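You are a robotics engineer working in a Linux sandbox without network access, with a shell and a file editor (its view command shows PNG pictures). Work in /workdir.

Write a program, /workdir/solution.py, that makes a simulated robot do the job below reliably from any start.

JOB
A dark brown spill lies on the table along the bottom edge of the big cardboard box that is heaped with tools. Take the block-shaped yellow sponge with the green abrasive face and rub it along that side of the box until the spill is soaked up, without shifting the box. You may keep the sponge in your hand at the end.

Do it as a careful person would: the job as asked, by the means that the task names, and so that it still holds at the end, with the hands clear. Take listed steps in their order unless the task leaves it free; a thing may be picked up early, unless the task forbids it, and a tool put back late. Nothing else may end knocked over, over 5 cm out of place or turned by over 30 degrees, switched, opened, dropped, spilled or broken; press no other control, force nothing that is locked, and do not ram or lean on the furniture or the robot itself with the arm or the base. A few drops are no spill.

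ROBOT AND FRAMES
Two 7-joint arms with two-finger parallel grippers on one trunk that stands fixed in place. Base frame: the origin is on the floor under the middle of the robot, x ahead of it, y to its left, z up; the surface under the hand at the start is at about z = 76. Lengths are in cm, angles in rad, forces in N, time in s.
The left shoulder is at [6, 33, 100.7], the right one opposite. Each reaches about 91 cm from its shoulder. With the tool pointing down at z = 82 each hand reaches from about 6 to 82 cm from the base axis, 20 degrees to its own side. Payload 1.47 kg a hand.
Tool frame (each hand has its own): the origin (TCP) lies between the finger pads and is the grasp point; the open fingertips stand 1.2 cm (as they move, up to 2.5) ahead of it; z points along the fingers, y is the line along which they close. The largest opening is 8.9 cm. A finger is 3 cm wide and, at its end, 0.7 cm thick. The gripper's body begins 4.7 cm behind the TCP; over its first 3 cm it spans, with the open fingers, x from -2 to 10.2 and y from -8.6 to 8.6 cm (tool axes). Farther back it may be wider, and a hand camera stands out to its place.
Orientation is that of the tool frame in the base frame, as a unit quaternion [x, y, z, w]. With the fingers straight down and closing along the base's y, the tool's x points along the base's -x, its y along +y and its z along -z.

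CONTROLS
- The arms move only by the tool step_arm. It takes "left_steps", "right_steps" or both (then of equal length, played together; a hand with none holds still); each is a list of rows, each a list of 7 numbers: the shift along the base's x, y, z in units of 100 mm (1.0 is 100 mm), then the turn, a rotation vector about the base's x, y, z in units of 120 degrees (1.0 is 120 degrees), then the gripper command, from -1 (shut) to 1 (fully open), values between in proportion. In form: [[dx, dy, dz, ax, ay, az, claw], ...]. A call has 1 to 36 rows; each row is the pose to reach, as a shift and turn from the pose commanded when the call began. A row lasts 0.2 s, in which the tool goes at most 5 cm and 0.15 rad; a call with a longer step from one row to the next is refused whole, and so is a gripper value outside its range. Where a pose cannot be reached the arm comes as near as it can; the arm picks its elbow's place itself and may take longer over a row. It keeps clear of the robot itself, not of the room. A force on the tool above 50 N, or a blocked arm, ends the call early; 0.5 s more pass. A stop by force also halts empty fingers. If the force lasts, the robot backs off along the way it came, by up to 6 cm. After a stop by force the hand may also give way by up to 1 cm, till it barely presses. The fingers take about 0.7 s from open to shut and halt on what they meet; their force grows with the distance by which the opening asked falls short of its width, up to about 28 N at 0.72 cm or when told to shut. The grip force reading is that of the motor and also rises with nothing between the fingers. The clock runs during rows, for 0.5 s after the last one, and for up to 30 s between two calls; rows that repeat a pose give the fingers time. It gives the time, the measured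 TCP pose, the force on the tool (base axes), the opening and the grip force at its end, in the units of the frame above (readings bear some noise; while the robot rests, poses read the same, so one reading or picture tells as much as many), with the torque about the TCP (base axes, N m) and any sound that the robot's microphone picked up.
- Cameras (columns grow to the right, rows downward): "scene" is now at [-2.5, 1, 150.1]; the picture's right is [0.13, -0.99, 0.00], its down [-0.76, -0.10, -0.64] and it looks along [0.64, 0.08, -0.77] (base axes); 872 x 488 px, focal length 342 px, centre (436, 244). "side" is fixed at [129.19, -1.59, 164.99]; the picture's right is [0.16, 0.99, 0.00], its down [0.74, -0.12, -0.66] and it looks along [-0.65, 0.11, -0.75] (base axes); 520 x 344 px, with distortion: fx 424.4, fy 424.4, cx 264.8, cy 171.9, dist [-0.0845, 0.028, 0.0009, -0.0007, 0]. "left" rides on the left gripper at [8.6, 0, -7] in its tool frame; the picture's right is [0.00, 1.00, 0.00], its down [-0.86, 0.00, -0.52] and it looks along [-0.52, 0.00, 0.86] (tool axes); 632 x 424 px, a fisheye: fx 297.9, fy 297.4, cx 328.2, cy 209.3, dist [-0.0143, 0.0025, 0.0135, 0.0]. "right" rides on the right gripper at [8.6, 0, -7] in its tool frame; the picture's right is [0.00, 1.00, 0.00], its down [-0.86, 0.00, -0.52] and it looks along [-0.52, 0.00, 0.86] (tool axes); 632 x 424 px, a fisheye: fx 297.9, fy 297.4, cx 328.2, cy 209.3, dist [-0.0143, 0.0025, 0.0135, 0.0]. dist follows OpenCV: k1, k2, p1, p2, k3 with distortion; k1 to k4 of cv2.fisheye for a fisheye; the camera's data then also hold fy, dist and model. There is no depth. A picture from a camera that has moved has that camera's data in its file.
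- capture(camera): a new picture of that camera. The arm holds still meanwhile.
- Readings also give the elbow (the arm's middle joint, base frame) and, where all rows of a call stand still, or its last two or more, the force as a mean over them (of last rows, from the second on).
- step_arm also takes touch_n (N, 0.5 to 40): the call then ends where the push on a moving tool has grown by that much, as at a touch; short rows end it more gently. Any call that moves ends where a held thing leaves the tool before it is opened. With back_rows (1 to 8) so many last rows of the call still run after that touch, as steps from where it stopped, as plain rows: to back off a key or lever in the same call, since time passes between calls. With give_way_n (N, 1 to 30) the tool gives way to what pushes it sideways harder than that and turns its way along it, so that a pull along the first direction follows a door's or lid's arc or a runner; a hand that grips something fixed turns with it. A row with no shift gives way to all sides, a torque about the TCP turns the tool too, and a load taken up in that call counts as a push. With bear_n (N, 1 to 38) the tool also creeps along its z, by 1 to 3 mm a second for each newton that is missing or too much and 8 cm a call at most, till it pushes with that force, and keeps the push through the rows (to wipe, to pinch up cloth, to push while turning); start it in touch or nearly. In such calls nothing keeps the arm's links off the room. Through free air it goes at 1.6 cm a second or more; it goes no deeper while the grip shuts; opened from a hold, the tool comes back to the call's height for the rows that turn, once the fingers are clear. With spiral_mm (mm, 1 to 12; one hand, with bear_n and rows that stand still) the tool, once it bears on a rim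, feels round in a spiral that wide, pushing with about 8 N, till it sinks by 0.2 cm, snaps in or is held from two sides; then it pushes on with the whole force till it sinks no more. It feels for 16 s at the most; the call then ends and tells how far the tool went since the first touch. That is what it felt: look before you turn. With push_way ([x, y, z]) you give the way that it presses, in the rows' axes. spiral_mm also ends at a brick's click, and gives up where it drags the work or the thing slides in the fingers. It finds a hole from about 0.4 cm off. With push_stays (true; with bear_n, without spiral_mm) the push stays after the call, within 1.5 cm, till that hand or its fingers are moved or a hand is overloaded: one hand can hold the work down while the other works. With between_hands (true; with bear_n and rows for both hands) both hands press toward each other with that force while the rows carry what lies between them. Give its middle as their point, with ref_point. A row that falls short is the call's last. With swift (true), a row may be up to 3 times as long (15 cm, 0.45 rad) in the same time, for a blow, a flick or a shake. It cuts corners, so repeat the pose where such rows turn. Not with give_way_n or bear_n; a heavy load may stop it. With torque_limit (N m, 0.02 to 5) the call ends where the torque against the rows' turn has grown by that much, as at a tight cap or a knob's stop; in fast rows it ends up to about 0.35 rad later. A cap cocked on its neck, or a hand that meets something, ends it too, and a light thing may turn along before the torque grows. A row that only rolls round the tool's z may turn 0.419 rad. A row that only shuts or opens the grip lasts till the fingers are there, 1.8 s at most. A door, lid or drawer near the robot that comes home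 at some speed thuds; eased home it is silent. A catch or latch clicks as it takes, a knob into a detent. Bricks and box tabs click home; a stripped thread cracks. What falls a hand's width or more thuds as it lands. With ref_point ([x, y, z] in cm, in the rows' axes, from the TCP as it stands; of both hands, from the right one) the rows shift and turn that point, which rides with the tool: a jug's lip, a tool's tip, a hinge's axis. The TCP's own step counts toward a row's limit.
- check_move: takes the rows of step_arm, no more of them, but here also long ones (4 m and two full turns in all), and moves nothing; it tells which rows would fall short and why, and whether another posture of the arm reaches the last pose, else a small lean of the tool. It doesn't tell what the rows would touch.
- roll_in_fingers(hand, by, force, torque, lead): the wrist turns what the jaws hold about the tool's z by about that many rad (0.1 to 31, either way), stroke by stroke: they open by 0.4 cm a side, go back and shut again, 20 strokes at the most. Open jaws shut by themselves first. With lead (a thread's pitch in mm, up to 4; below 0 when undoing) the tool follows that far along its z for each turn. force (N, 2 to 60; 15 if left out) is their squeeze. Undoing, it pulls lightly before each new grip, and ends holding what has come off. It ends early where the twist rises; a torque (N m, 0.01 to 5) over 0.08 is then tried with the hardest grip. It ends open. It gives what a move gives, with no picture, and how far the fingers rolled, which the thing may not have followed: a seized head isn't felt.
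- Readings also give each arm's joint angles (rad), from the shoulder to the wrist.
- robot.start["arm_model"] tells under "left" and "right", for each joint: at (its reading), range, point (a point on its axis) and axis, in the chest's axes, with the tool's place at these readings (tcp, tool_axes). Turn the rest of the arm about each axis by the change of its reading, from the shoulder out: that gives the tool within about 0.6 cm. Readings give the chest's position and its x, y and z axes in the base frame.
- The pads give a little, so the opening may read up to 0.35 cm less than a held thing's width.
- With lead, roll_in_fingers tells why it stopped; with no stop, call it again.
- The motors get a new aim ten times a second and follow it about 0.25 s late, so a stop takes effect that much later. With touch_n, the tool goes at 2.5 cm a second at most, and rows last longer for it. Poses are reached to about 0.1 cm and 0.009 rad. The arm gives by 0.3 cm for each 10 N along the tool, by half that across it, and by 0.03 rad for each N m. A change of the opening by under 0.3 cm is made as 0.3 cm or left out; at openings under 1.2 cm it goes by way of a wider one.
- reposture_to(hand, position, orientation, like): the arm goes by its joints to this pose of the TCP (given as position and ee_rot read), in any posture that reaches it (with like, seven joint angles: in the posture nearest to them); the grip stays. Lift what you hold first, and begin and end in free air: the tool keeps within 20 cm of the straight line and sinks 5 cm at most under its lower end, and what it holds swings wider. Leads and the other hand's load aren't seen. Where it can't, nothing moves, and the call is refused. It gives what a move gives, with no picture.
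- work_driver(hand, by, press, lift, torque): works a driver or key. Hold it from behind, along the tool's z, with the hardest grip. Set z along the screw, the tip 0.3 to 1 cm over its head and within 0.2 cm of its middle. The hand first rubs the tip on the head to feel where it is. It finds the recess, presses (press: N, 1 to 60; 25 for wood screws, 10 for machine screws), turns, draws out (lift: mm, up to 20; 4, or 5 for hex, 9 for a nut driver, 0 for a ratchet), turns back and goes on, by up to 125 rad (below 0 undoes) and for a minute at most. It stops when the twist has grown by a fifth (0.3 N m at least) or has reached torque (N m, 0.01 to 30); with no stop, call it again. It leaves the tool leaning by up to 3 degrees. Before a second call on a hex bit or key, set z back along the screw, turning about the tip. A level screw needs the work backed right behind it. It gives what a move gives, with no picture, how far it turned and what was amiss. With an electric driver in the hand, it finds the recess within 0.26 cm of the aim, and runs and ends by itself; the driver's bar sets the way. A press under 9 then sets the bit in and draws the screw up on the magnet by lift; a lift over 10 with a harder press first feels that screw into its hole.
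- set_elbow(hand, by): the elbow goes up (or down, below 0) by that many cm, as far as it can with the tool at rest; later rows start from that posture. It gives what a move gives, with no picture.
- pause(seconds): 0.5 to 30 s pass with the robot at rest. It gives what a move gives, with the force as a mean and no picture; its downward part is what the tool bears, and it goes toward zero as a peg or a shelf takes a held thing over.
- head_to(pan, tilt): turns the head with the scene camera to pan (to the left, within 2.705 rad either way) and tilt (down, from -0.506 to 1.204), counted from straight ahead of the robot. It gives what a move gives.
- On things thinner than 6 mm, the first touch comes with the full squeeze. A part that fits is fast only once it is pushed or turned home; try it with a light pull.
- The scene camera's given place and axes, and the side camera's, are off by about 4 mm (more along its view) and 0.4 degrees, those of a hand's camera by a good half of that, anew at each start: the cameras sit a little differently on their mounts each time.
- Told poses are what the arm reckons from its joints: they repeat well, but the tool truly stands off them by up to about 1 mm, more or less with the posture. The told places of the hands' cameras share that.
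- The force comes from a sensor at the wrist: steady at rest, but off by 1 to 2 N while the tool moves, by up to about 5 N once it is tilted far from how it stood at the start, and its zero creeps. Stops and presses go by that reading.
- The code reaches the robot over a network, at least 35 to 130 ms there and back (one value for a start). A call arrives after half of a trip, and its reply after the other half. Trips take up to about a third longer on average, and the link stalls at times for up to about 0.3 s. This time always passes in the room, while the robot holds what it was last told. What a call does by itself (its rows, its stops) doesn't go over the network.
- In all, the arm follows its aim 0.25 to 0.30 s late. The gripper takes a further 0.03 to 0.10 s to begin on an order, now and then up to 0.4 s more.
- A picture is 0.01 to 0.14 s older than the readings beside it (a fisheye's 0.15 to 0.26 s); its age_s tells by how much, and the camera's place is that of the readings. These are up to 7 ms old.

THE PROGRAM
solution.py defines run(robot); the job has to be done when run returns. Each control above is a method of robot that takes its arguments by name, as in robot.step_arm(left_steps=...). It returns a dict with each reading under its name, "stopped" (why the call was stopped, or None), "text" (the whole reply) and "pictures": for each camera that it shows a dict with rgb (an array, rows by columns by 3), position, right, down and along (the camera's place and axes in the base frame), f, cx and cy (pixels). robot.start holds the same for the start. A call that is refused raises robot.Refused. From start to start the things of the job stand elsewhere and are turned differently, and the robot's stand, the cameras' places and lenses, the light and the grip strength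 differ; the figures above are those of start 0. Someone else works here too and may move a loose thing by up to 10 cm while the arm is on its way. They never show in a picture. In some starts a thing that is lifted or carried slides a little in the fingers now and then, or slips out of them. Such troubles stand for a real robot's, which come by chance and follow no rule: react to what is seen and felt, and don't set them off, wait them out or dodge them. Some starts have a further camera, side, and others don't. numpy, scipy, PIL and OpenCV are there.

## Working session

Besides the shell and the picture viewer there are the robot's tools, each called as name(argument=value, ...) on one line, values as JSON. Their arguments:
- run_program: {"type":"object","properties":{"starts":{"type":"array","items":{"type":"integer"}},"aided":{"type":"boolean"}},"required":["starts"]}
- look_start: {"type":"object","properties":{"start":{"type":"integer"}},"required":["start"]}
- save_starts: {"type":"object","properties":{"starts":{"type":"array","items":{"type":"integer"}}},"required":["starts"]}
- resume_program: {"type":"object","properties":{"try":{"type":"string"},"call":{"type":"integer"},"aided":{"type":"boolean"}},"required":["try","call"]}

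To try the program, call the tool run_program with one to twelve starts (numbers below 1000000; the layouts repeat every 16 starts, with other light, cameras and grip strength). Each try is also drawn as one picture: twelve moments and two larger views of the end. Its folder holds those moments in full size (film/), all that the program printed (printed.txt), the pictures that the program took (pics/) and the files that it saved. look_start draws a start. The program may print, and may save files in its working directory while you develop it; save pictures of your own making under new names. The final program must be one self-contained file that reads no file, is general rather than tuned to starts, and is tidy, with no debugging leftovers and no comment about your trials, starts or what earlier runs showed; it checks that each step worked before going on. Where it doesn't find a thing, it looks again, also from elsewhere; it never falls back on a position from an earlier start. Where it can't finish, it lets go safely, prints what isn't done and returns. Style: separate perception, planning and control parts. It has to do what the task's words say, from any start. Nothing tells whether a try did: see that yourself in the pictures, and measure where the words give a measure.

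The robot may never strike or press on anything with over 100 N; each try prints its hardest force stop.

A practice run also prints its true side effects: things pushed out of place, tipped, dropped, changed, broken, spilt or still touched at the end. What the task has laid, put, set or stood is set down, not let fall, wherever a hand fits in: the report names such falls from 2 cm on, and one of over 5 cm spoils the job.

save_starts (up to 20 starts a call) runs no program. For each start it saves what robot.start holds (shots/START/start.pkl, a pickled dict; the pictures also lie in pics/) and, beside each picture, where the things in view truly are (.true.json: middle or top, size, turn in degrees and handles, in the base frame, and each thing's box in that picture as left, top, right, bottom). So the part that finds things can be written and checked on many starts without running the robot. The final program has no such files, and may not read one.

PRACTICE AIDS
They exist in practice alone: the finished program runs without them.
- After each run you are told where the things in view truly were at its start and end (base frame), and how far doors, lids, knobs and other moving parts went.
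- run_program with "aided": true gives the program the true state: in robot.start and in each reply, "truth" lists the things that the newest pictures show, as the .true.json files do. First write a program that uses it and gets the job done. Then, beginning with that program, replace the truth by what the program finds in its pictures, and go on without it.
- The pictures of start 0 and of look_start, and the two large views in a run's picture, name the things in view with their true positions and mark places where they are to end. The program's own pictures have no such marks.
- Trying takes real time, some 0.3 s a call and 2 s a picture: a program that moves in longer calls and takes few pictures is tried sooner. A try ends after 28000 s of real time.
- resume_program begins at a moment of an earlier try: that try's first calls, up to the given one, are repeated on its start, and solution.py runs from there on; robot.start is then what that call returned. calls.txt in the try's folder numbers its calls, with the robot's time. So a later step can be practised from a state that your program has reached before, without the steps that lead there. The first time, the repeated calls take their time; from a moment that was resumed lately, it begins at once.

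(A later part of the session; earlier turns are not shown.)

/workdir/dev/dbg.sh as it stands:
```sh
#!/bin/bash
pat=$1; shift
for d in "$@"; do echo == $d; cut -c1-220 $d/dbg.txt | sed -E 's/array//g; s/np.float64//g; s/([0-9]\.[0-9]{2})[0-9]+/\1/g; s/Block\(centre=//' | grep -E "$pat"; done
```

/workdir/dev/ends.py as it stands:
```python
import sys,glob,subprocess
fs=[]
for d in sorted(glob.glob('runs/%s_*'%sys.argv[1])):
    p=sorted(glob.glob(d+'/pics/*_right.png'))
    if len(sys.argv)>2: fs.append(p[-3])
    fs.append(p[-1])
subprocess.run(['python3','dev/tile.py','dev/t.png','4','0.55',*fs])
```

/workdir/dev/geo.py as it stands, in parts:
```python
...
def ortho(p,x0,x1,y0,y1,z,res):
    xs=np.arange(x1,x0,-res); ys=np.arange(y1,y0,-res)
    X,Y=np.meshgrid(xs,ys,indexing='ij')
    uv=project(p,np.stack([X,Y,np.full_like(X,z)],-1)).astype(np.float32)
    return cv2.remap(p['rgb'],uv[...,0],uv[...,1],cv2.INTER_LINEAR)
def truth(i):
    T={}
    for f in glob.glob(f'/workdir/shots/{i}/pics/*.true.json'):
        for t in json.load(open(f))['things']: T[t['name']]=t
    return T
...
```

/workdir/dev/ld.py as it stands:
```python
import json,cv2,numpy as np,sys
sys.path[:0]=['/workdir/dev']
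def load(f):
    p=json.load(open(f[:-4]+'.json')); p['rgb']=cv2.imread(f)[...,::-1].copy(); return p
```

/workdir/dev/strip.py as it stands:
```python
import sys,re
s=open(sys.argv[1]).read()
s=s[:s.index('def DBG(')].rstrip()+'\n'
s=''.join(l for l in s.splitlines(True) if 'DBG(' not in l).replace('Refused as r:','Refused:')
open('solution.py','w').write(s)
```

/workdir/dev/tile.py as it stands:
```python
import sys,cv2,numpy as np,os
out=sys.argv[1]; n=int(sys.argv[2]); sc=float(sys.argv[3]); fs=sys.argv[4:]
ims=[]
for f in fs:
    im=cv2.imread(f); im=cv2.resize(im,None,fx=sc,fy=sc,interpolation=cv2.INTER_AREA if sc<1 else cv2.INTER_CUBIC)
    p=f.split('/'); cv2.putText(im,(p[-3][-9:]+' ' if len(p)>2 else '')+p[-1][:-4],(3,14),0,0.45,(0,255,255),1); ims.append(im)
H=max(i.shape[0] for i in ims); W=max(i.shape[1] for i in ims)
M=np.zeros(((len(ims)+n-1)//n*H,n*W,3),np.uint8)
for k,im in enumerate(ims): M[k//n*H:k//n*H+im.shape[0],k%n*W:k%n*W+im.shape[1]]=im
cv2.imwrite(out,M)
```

run_program(starts=[4,6,9,11,13,15])

```text
start 4: the program ran to its end; ended at 128 s after 65 calls; force stops 0; side effects: none; picture: runs/013_start4/film.png
truly, at the start (base frame, cm): sponge middle [80.9, -18.1, 77.6]; banana box middle [70.1, 39.9, 88.0], turned -90.0 degrees; rack strap pack middle [52.6, 26.7, 95.4], turned -90.0 degrees; wall plug box middle [53.8, 29.0, 90.1], turned -89.0 degrees; curtain ring bag middle [50.3, 35.9, 96.6], turned -91.0 degrees; tube patch box middle [56.5, 34.4, 94.9], turned -92.0 degrees; tube spanner middle [59.3, 30.9, 95.9], turned -88.0 degrees; nail box middle [53.8, 29.4, 81.3], turned -89.0 degrees; eye bolt middle [56.0, 40.1, 96.4], turned -82.0 degrees; pulley block middle [51.7, 43.8, 92.7], turned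 -90.0 degrees; rubber sheet roll middle [67.1, 27.2, 86.1], turned -86.0 degrees; torn carton middle [60.2, 39.8, 94.3], turned -87.0 degrees; tack box middle [64.8, 34.5, 83.1], turned -89.0 degrees; staple box middle [57.1, 41.6, 83.0], turned -90.0 degrees; hex key wallet middle [63.6, 43.6, 95.5], turned -98.0 degrees; drill chuck middle [70.2, 34.1, 89.5], turned to 0.0 degrees (shut 0.0, open 360.0)
truly, at the end (base frame, cm): sponge middle [57.2, -0.4, 81.7]; banana box middle [70.1, 39.9, 88.0], turned -90.0 degrees; curtain ring bag middle [50.3, 35.9, 96.6], turned -91.0 degrees; rack strap pack middle [52.6, 26.7, 95.4], turned -90.0 degrees; tube patch box middle [56.5, 34.4, 94.9], turned -92.0 degrees; wall plug box middle [53.8, 29.0, 90.1], turned -89.0 degrees; pulley block middle [51.7, 43.8, 92.7], turned -90.0 degrees; eye bolt middle [56.0, 40.1, 96.4], turned -82.0 degrees; rubber sheet roll middle [67.1, 27.2, 86.1], turned -86.0 degrees; nail box middle [53.8, 29.4, 81.3], turned -89.0 degrees; tube spanner middle [59.3, 30.9, 95.9], turned -88.0 degrees; sander start button middle [55.0, 50.0, 100.5], slid to -0.0 (shut 0.0, open 0.3); torn carton middle [60.2, 39.8, 94.3], turned -87.0 degrees; tack box middle [64.8, 34.5, 83.1], turned -89.0 degrees; hex key wallet middle [63.6, 43.6, 95.5], turned -98.0 degrees; orbital sander middle [58.1, 52.8, 95.4], turned -90.0 degrees
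truly, parts that move: drill chuck turns from 0 (shut) to 360 (open) degrees: 0 at the start, 0 to 0 on the way, 0 at the end; sander start button slides from 0 (shut) to 3 (open) mm: -0 at the start, -0 to -0 on the way, -0 at the end
mode twist
Setback: the arm has twisted over and would not reach the whole spill.
Done: the spill is soaked up; the sponge stays in the hand, clear of the box.

start 6: the program ran to its end; ended at 104 s after 52 calls; force stops 0; side effects: none; picture: runs/013_start6/film.png
truly, at the start (base frame, cm): sponge middle [81.5, -1.7, 77.6]; banana box middle [75.1, 39.9, 88.0], turned -90.0 degrees; rack strap pack middle [57.6, 26.7, 95.4], turned -89.0 degrees; curtain ring bag middle [55.3, 35.9, 96.6], turned -91.0 degrees; wall plug box middle [58.8, 29.0, 90.1], turned -89.0 degrees; tube patch box middle [61.4, 34.5, 94.9], turned -92.0 degrees; tube spanner middle [64.2, 30.9, 95.9], turned -88.0 degrees; eye bolt middle [61.0, 40.2, 96.4], turned -82.0 degrees; pulley block middle [56.7, 43.8, 92.7], turned -90.0 degrees; nail box middle [58.8, 29.4, 81.3], turned -89.0 degrees; torn carton middle [65.1, 39.8, 94.3], turned -87.0 degrees; drill plug middle [68.6, 34.8, 91.4], turned -100.0 degrees; sander start button middle [59.9, 50.0, 100.5], slid to -0.0 (shut 0.0, open 0.3); hex key wallet middle [68.6, 43.6, 95.5], turned -98.0 degrees; rubber sheet roll middle [72.1, 27.2, 86.1], turned -86.0 degrees; staple box middle [62.1, 41.6, 83.0], turned -90.0 degrees
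truly, at the end (base frame, cm): sponge middle [61.5, -2.1, 81.9]; banana box middle [75.1, 39.9, 88.0], turned -90.0 degrees; curtain ring bag middle [55.3, 35.9, 96.6], turned -91.0 degrees; rack strap pack middle [57.6, 26.7, 95.4], turned -89.0 degrees; rubber sheet roll middle [72.1, 27.2, 86.1], turned -86.0 degrees; nail box middle [58.8, 29.4, 81.3], turned -89.0 degrees; wall plug box middle [58.8, 29.0, 90.1], turned -89.0 degrees; pulley block middle [56.7, 43.8, 92.7], turned -90.0 degrees; tube patch box middle [61.4, 34.5, 94.9], turned -92.0 degrees; eye bolt middle [61.0, 40.2, 96.4], turned -82.0 degrees; tube spanner middle [64.2, 30.9, 95.9], turned -88.0 degrees; sander start button middle [59.9, 50.0, 100.5], slid to -0.0 (shut 0.0, open 0.3); tack box middle [69.8, 34.5, 83.1], turned -89.0 degrees; drill plug middle [68.6, 34.8, 91.4], turned -100.0 degrees; drill chuck middle [75.2, 34.1, 89.5], turned to 0.0 degrees (shut 0.0, open 360.0); torn carton middle [65.1, 39.8, 94.3], turned -87.0 degrees
truly, parts that move: sander start button slides from 0 (shut) to 3 (open) mm: -0 at the start, -0 to -0 on the way, -0 at the end; drill chuck turns from 0 (shut) to 360 (open) degrees: 0 at the start, 0 to 0 on the way, 0 at the end; drill trigger slides from 0 (shut) to 7 (open) mm: -0 at the start, -0 to -0 on the way, -0 at the end
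mode slidA
Done: the spill is soaked up; the sponge stays in the hand, clear of the box.

start 9: the program ran to its end; ended at 124 s after 70 calls; force stops 0; side effects: none; picture: runs/013_start9/film.png
truly, at the start (base frame, cm): sponge middle [78.8, -13.1, 77.6]; banana box middle [80.1, 34.9, 88.0], turned -90.0 degrees; rack strap pack middle [62.6, 21.7, 95.4], turned -90.0 degrees; curtain ring bag middle [60.3, 30.9, 96.6], turned -91.0 degrees; wall plug box middle [63.8, 24.0, 90.1], turned -89.0 degrees; tube patch box middle [66.5, 29.4, 94.9], turned -92.0 degrees; nail box middle [63.8, 24.4, 81.3], turned -89.0 degrees; tube spanner middle [69.3, 25.9, 95.9], turned -88.0 degrees; eye bolt middle [66.0, 35.1, 96.4], turned -82.0 degrees; pulley block middle [61.7, 38.8, 92.7], turned -90.0 degrees; drill plug middle [73.6, 29.8, 91.4], turned -100.0 degrees; torn carton middle [70.2, 34.8, 94.3], turned -87.0 degrees; rubber sheet roll middle [77.1, 22.2, 86.1], turned -86.0 degrees; staple box middle [67.1, 36.6, 83.0], turned -90.0 degrees; tack box middle [74.8, 29.5, 83.1], turned -89.0 degrees; hex key wallet middle [73.6, 38.6, 95.5], turned -98.0 degrees
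truly, at the end (base frame, cm): sponge middle [67.3, -5.7, 81.8]; banana box middle [80.1, 34.9, 88.0], turned -90.0 degrees; rubber sheet roll middle [77.1, 22.2, 86.1], turned -86.0 degrees; rack strap pack middle [62.6, 21.7, 95.4], turned -90.0 degrees; wall plug box middle [63.8, 24.0, 90.1], turned -89.0 degrees; nail box middle [63.8, 24.4, 81.3], turned -89.0 degrees; curtain ring bag middle [60.3, 30.9, 96.6], turned -91.0 degrees; tube spanner middle [69.3, 25.9, 95.9], turned -88.0 degrees; pulley block middle [61.7, 38.8, 92.7], turned -90.0 degrees; tack box middle [74.8, 29.5, 83.1], turned -89.0 degrees; eye bolt middle [66.0, 35.1, 96.4], turned -82.0 degrees; drill plug middle [73.6, 29.8, 91.4], turned -100.0 degrees; tube patch box middle [66.5, 29.4, 94.9], turned -92.0 degrees; sander start button middle [65.0, 45.0, 100.5], slid to -0.0 (shut 0.0, open 0.3); drill chuck middle [80.2, 29.0, 89.5], turned to 0.0 degrees (shut 0.0, open 360.0); steel rod middle [96.6, 19.5, 99.1], turned -6.0 degrees
truly, parts that move: sander start button slides from 0 (shut) to 3 (open) mm: -0 at the start, -0 to -0 on the way, -0 at the end; drill chuck turns from 0 (shut) to 360 (open) degrees: 0 at the start, 0 to 0 on the way, 0 at the end
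mode slidB
Setback: the sponge is not in the fingers.
Done: the spill is soaked up; the sponge stays in the hand, clear of the box.

start 11: the program ran to its end; ended at 108 s after 52 calls; force stops 0; side effects: none; picture: runs/013_start11/film.png
truly, at the start (base frame, cm): sponge middle [74.4, -16.5, 77.6]; banana box middle [75.1, 34.9, 88.0], turned -90.0 degrees; rack strap pack middle [57.6, 21.7, 95.4], turned -90.0 degrees; wall plug box middle [58.8, 24.0, 90.1], turned -89.0 degrees; curtain ring bag middle [55.3, 30.9, 96.6], turned -91.0 degrees; tube patch box middle [61.5, 29.4, 94.9], turned -92.0 degrees; tube spanner middle [64.3, 25.9, 95.9], turned -88.0 degrees; nail box middle [58.8, 24.4, 81.3], turned -89.0 degrees; eye bolt middle [61.0, 35.1, 96.4], turned -82.0 degrees; pulley block middle [56.7, 38.8, 92.7], turned -90.0 degrees; drill plug middle [68.6, 29.8, 91.4], turned -100.0 degrees; torn carton middle [65.2, 34.8, 94.3], turned -87.0 degrees; rubber sheet roll middle [72.1, 22.2, 86.1], turned -86.0 degrees; staple box middle [62.1, 36.6, 83.0], turned -90.0 degrees; sander start button middle [60.0, 45.0, 100.5], slid to -0.0 (shut 0.0, open 0.3); hex key wallet middle [68.6, 38.6, 95.5], turned -98.0 degrees
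truly, at the end (base frame, cm): sponge middle [62.5, -5.3, 82.5]; banana box middle [75.1, 34.9, 88.0], turned -90.0 degrees; curtain ring bag middle [55.3, 30.9, 96.6], turned -91.0 degrees; rubber sheet roll middle [72.1, 22.2, 86.1], turned -86.0 degrees; rack strap pack middle [57.6, 21.7, 95.4], turned -90.0 degrees; nail box middle [58.8, 24.4, 81.3], turned -89.0 degrees; wall plug box middle [58.8, 24.0, 90.1], turned -89.0 degrees; pulley block middle [56.7, 38.8, 92.7], turned -90.0 degrees; eye bolt middle [61.0, 35.1, 96.4], turned -82.0 degrees; sander start button middle [60.0, 45.0, 100.5], slid to -0.0 (shut 0.0, open 0.3); tube spanner middle [64.3, 25.9, 95.9], turned -88.0 degrees; drill plug middle [68.6, 29.8, 91.4], turned -100.0 degrees; drill chuck middle [75.2, 29.1, 89.5], turned to 0.0 degrees (shut 0.0, open 360.0); torn carton middle [65.2, 34.8, 94.3], turned -87.0 degrees; orbital sander middle [63.1, 47.8, 95.4], turned -90.0 degrees; steel rod middle [91.6, 19.5, 99.1], turned -6.0 degrees
truly, parts that move: sander start button slides from 0 (shut) to 3 (open) mm: -0 at the start, -0 to -0 on the way, -0 at the end; sander rotor turns from 0 (shut) to 360 (open) degrees: -0 at the start, -0 to -0 on the way, -0 at the end; drill chuck turns from 0 (shut) to 360 (open) degrees: 0 at the start, 0 to 0 on the way, 0 at the end
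mode slidC
Done: the spill is soaked up; the sponge stays in the hand, clear of the box.

start 13: the program ran to its end; ended at 103 s after 52 calls; force stops 0; side effects: none; picture: runs/013_start13/film.png
truly, at the start (base frame, cm): sponge middle [76.4, -19.0, 77.6]; banana box middle [75.1, 39.9, 88.0], turned -90.0 degrees; rack strap pack middle [57.6, 26.7, 95.4], turned -90.0 degrees; curtain ring bag middle [55.3, 35.9, 96.6], turned -91.0 degrees; wall plug box middle [58.8, 29.0, 90.1], turned -89.0 degrees; tube patch box middle [61.5, 34.4, 94.9], turned -92.0 degrees; tube spanner middle [64.3, 30.9, 95.9], turned -88.0 degrees; eye bolt middle [61.0, 40.1, 96.4], turned -82.0 degrees; nail box middle [58.8, 29.4, 81.3], turned -89.0 degrees; pulley block middle [56.7, 43.8, 92.7], turned -90.0 degrees; drill plug middle [68.6, 34.8, 91.4], turned -100.0 degrees; torn carton middle [65.2, 39.8, 94.3], turned -87.0 degrees; rubber sheet roll middle [72.1, 27.2, 86.1], turned -86.0 degrees; sander start button middle [60.0, 50.0, 100.5], slid to -0.0 (shut 0.0, open 0.3); hex key wallet middle [68.6, 43.6, 95.5], turned -98.0 degrees; staple box middle [62.1, 41.6, 83.0], turned -90.0 degrees
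truly, at the end (base frame, cm): sponge middle [62.2, -1.4, 81.8]; banana box middle [75.1, 39.9, 88.0], turned -90.0 degrees; curtain ring bag middle [55.3, 35.9, 96.6], turned -91.0 degrees; rack strap pack middle [57.6, 26.7, 95.4], turned -90.0 degrees; rubber sheet roll middle [72.1, 27.2, 86.1], turned -86.0 degrees; nail box middle [58.8, 29.4, 81.3], turned -89.0 degrees; wall plug box middle [58.8, 29.0, 90.1], turned -89.0 degrees; pulley block middle [56.7, 43.8, 92.7], turned -90.0 degrees; eye bolt middle [61.0, 40.1, 96.4], turned -82.0 degrees; tube spanner middle [64.3, 30.9, 95.9], turned -88.0 degrees; sander start button middle [60.0, 50.0, 100.5], slid to -0.0 (shut 0.0, open 0.3); tack box middle [69.8, 34.5, 83.1], turned -89.0 degrees; drill plug middle [68.6, 34.8, 91.4], turned -100.0 degrees; drill chuck middle [75.2, 34.1, 89.5], turned to 0.0 degrees (shut 0.0, open 360.0); torn carton middle [65.2, 39.8, 94.3], turned -87.0 degrees; steel rod middle [91.6, 24.5, 99.1], turned -6.0 degrees
truly, parts that move: sander start button slides from 0 (shut) to 3 (open) mm: -0 at the start, -0 to -0 on the way, -0 at the end; drill chuck turns from 0 (shut) to 360 (open) degrees: 0 at the start, 0 to 0 on the way, 0 at the end
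mode slidD
Done: the spill is soaked up; the sponge stays in the hand, clear of the box.

start 15: the program ran to its end; ended at 109 s after 60 calls; force stops 0; side effects: none; picture: runs/013_start15/film.png
truly, at the start (base frame, cm): sponge middle [71.7, -21.5, 77.6]; banana box middle [80.1, 34.9, 88.0], turned -90.0 degrees; rack strap pack middle [62.6, 21.7, 95.4], turned -90.0 degrees; curtain ring bag middle [60.3, 30.9, 96.6], turned -91.0 degrees; wall plug box middle [63.8, 24.0, 90.1], turned -89.0 degrees; tube patch box middle [66.5, 29.4, 94.9], turned -92.0 degrees; tube spanner middle [69.3, 25.9, 95.9], turned -88.0 degrees; eye bolt middle [66.0, 35.1, 96.4], turned -82.0 degrees; pulley block middle [61.7, 38.8, 92.7], turned -90.0 degrees; nail box middle [63.8, 24.4, 81.3], turned -89.0 degrees; torn carton middle [70.2, 34.8, 94.3], turned -87.0 degrees; sander start button middle [65.0, 45.0, 100.5], slid to -0.0 (shut 0.0, open 0.3)
truly, at the end (base frame, cm): sponge middle [67.7, -5.4, 81.7]; banana box middle [80.1, 34.9, 88.0], turned -90.0 degrees; rubber sheet roll middle [77.1, 22.2, 86.1], turned -86.0 degrees; rack strap pack middle [62.6, 21.7, 95.4], turned -90.0 degrees; nail box middle [63.8, 24.4, 81.3], turned -89.0 degrees; wall plug box middle [63.8, 24.0, 90.1], turned -89.0 degrees; curtain ring bag middle [60.3, 30.9, 96.6], turned -91.0 degrees; tube spanner middle [69.3, 25.9, 95.9], turned -88.0 degrees; pulley block middle [61.7, 38.8, 92.7], turned -90.0 degrees; tube patch box middle [66.5, 29.4, 94.9], turned -92.0 degrees; eye bolt middle [66.0, 35.1, 96.4], turned -82.0 degrees; sander start button middle [65.0, 45.0, 100.5], slid to -0.0 (shut 0.0, open 0.3); drill chuck middle [80.2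, 29.0, 89.5], turned to 0.0 degrees (shut 0.0, open 360.0); steel rod middle [96.6, 19.5, 99.1], turned -6.0 degrees; drill cord middle [87.4, 26.6, 96.1]; washer box middle [85.2, 30.8, 80.9], turned -94.0 degrees
truly, parts that move: sander start button slides from 0 (shut) to 3 (open) mm: -0 at the start, -0 to -0 on the way, -0 at the end; drill chuck turns from 0 (shut) to 360 (open) degrees: 0 at the start, 0 to 0 on the way, 0 at the end; drill trigger slides from 0 (shut) to 7 (open) mm: -0 at the start, -0 to -0 on the way, -0 at the end
mode stall
Setback: injected.
Done: the spill is soaked up; the sponge stays in the hand, clear of the box.
```

```bash
cd /workdir; dev/dbg.sh 'seat|tint|SETB|rub' runs/013_start{6,9,11,13} | cut -c1-62; python3 dev/ends.py 013 both
```

```text
== runs/013_start6
seat [-0.02  0.03] 0.00 9.24 6.31
seat [-0.5  -0.86] -0.00 8.32 6.0
rub [56.38, 11.65, 79.25] [3.7, 0.3, 5.8] 6.1 [0.41, 0.70, 0.3
rub [56.03, 12.69, 79.18] [3.6, 0.2, 6.3] 6.2 [0.44, 0.71, 0.3
rub [55.99, 11.75, 79.14] [3.6, 0.4, 6.0] 6.3 [0.39, 0.71, 0.3
rub [55.94, 10.94, 79.14] [3.7, -0.3, 5.7] 6.0 [0.34, 0.70, 0.
seat [-0.53 -0.85] -0.00 8.35 6.0
tint 0.67
rub [56.27, 11.75, 79.16] [3.5, -0.4, 5.7] 6.2 [0.34, 0.72, 0.
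rub [55.95, 12.68, 79.14] [3.6, 0.0, 5.9] 6.1 [0.37, 0.73, 0.4
rub [56.07, 11.77, 79.12] [3.5, 0.2, 5.8] 5.8 [0.33, 0.72, 0.4
rub [55.99, 10.94, 79.13] [3.4, 0.1, 6.1] 6.5 [0.29, 0.71, 0.4
seat [-0.51 -0.8 ] -0.00 8.39 6.04
tint 0.01
== runs/013_start9
seat [ 0.05 -0.  ] 0.00 9.24 6.3
SETBACK the sponge is not in the fingers
seat [ 0.06 -0.03] 0.00 9.31 6.35
seat [0.25 0.27] 0.00 9.01 5.82
rub [61.36, 6.6, 79.52] [1.5, 0.0, 5.7] 5.5 [0.57, 0.7, 0.03, 
rub [61.09, 7.5, 79.4] [1.6, 0.1, 5.8] 5.2 [0.55, 0.71, 0.08, 
rub [61.17, 6.73, 79.4] [1.6, -0.1, 5.8] 5.3 [0.50, 0.70, 0.12
rub [61.05, 5.86, 79.38] [1.7, -0.2, 5.9] 5.6 [0.44, 0.69, 0.1
seat [0.24 0.26] -0.00 9.05 5.82
tint 0.94
rub [61.42, 6.6, 79.41] [1.6, 0.0, 5.7] 5.5 [0.40, 0.71, 0.24,
rub [61.09, 7.53, 79.35] [1.8, 0.2, 6.1] 5.7 [0.42, 0.72, 0.24
rub [61.12, 6.67, 79.37] [1.4, 0.1, 6.0] 5.9 [0.36, 0.71, 0.28
rub [61.04, 5.87, 79.36] [1.3, 0.0, 6.0] 5.8 [0.32, 0.70, 0.31
seat [0.24 0.29] -0.00 9.05 5.82
tint 0.02
== runs/013_start11
seat [0.03 0.02] 0.01 9.75 6.65
seat [0.16 0.12] 0.00 10.04 6.49
rub [56.41, 6.99, 78.95] [3.6, -0.2, 6.2] 7.3 [0.08, 0.71, 0.5
rub [56.07, 8.06, 78.94] [3.0, 0.0, 5.9] 8.3 [0.11, 0.72, 0.56
rub [56.06, 7.07, 78.96] [3.7, -0.2, 6.6] 7.7 [0.08, 0.71, 0.5
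rub [56.01, 6.02, 78.94] [3.6, -0.2, 6.3] 7.5 [0.03, 0.71, 0.6
seat [0.22 0.18] 0.02 10.04 6.46
tint 1.15
rub [56.36, 6.92, 78.92] [3.7, 0.1, 6.5] 7.2 [0.05, 0.72, 0.59
rub [56.07, 8.07, 78.96] [3.5, -0.1, 6.1] 7.5 [0.10, 0.72, 0.5
rub [56.09, 7.09, 78.95] [3.0, -0.2, 6.3] 7.9 [0.06, 0.72, 0.5
rub [56.02, 5.99, 78.93] [3.7, -0.2, 6.3] 7.5 [0.01, 0.71, 0.6
seat [0.22 0.17] 0.02 10.0 6.46
tint 0.01
== runs/013_start13
seat [0.04 0.02] 0.00 9.21 6.42
seat [ 0.09 -0.32] 0.01 8.52 6.44
rub [56.76, 11.73, 79.46] [2.4, -0.2, 5.3] 5.8 [0.23, 0.76, 0.
rub [56.34, 12.68, 79.39] [2.7, 0.0, 5.8] 5.6 [0.26, 0.76, 0.4
rub [56.36, 11.62, 79.35] [3.1, -0.1, 5.9] 5.7 [0.21, 0.76, 0.
rub [56.34, 10.75, 79.32] [2.7, -0.2, 5.9] 6.3 [0.18, 0.75, 0.
seat [ 0.13 -0.2 ] 0.01 8.75 6.35
tint 0.92
rub [56.79, 11.69, 79.39] [2.8, -0.4, 5.6] 6.0 [0.21, 0.77, 0.
rub [56.36, 12.64, 79.34] [2.9, 0.3, 5.9] 5.8 [0.23, 0.77, 0.5
rub [56.37, 11.73, 79.33] [2.6, -0.1, 5.8] 5.7 [0.20, 0.76, 0.
rub [56.26, 10.7, 79.34] [2.9, 0.1, 6.0] 6.1 [0.17, 0.75, 0.53
seat [ 0.12 -0.22] 0.00 8.8 6.31
tint 0.02
```

View /workdir/dev/t.png

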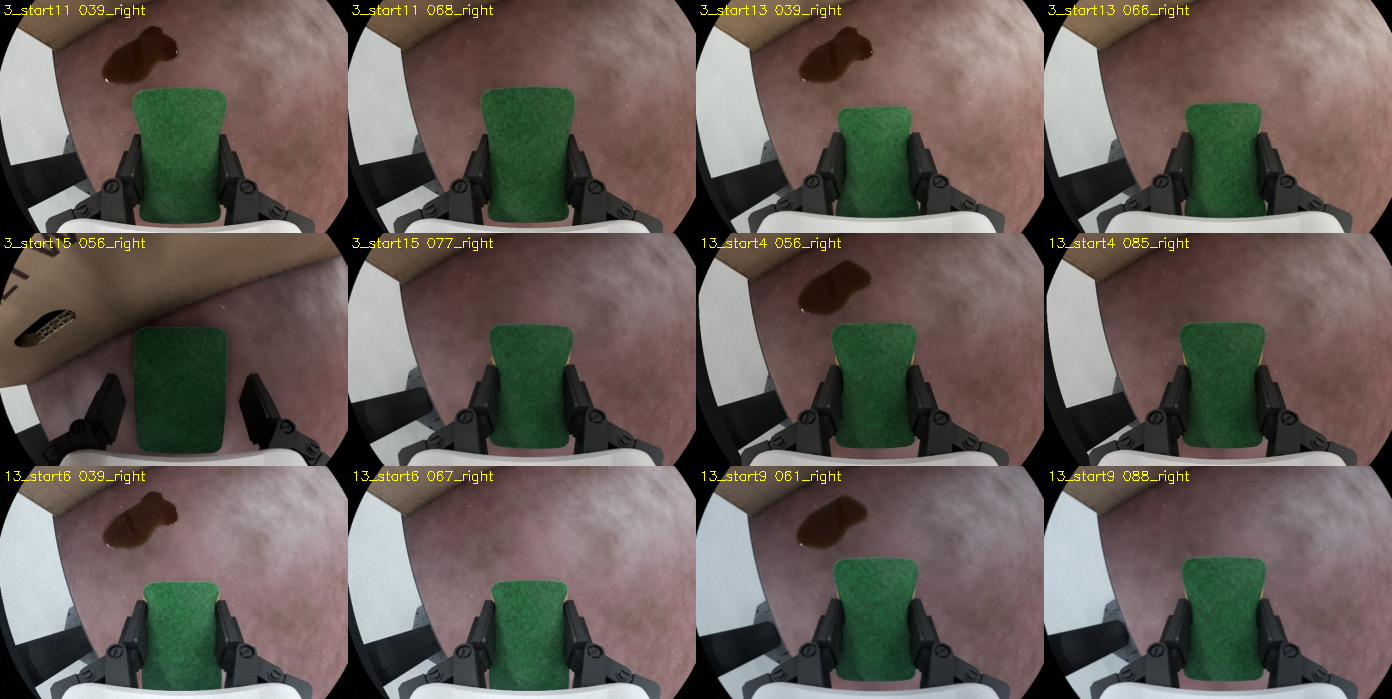

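```bash
cd /workdir; python3 - <<'EOF'
import sys,glob; sys.path[:0]=['dev']
from ld import *
from geo import ortho,truth
rows=[]
for st in (4,9,13):
    b=truth(st)['banana box']['centre']; x0=b[0]-25.2; y0=b[1]-19.6
    fs=sorted(glob.glob(f'runs/013_start{st}/pics/*_right.png'))
    sel=[fs[1],fs[-3],fs[-2],fs[-1]]
    ims=[]
    for f in sel:
        im=ortho(load(f),x0+1,x0+23,y0-17,y0+3,76,0.07)[...,::-1].copy(); cv2.putText(im,f'{st} '+f[-13:-10],(3,14),0,0.5,(0,255,255),1); ims.append(im[:310,:280])
    rows.append(np.hstack(ims))
cv2.imwrite('dev/t.png',np.vstack(rows))
EOF
grep -n capture runs/013_start9/calls.txt | cut -c1-60 | head -20
```

```text
6:6 8.1 s capture
10:10 15.7 s capture
13:13 19.1 s capture
16:16 22.4 s capture
21:21 27.6 s capture
37:37 54.5 s capture
40:40 57.1 s capture
45:45 62.3 s capture
50:50 67.7 s capture
60:60 95.7 s capture
70:70 123.7 s capture
```

View /workdir/dev/t.png

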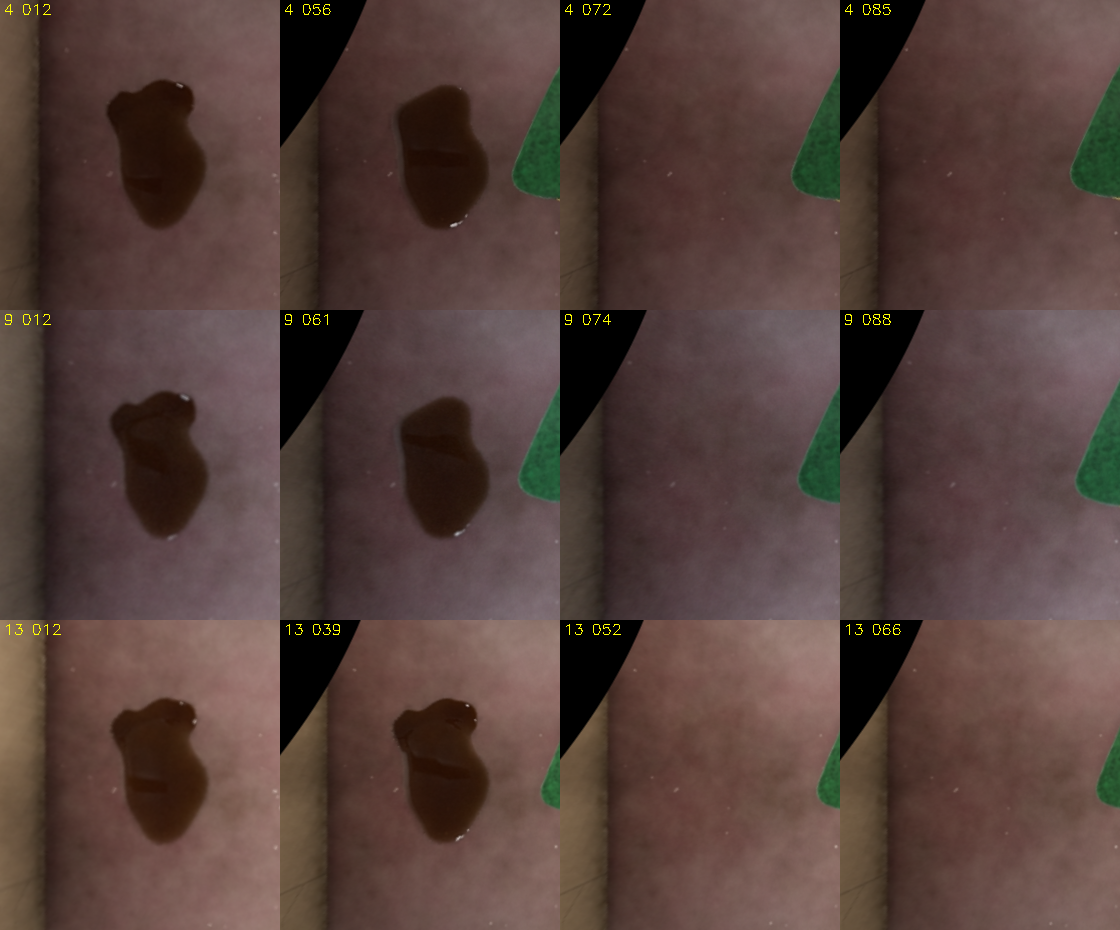

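```bash
cd /workdir; python3 dev/strip.py dev/v3.py; python3 -c "import solution"; grep -n -i -E "dbg|open\(|start ?[0-9]|trial" solution.py; awk 'length>100{print FILENAME": "FNR": "length}' solution.py; wc -l solution.py; md5sum solution.py; cp solution.py dev/final1.py
```

```text
870 solution.py
2801faf4f858cff0c0671b313bea34ee  solution.py
```

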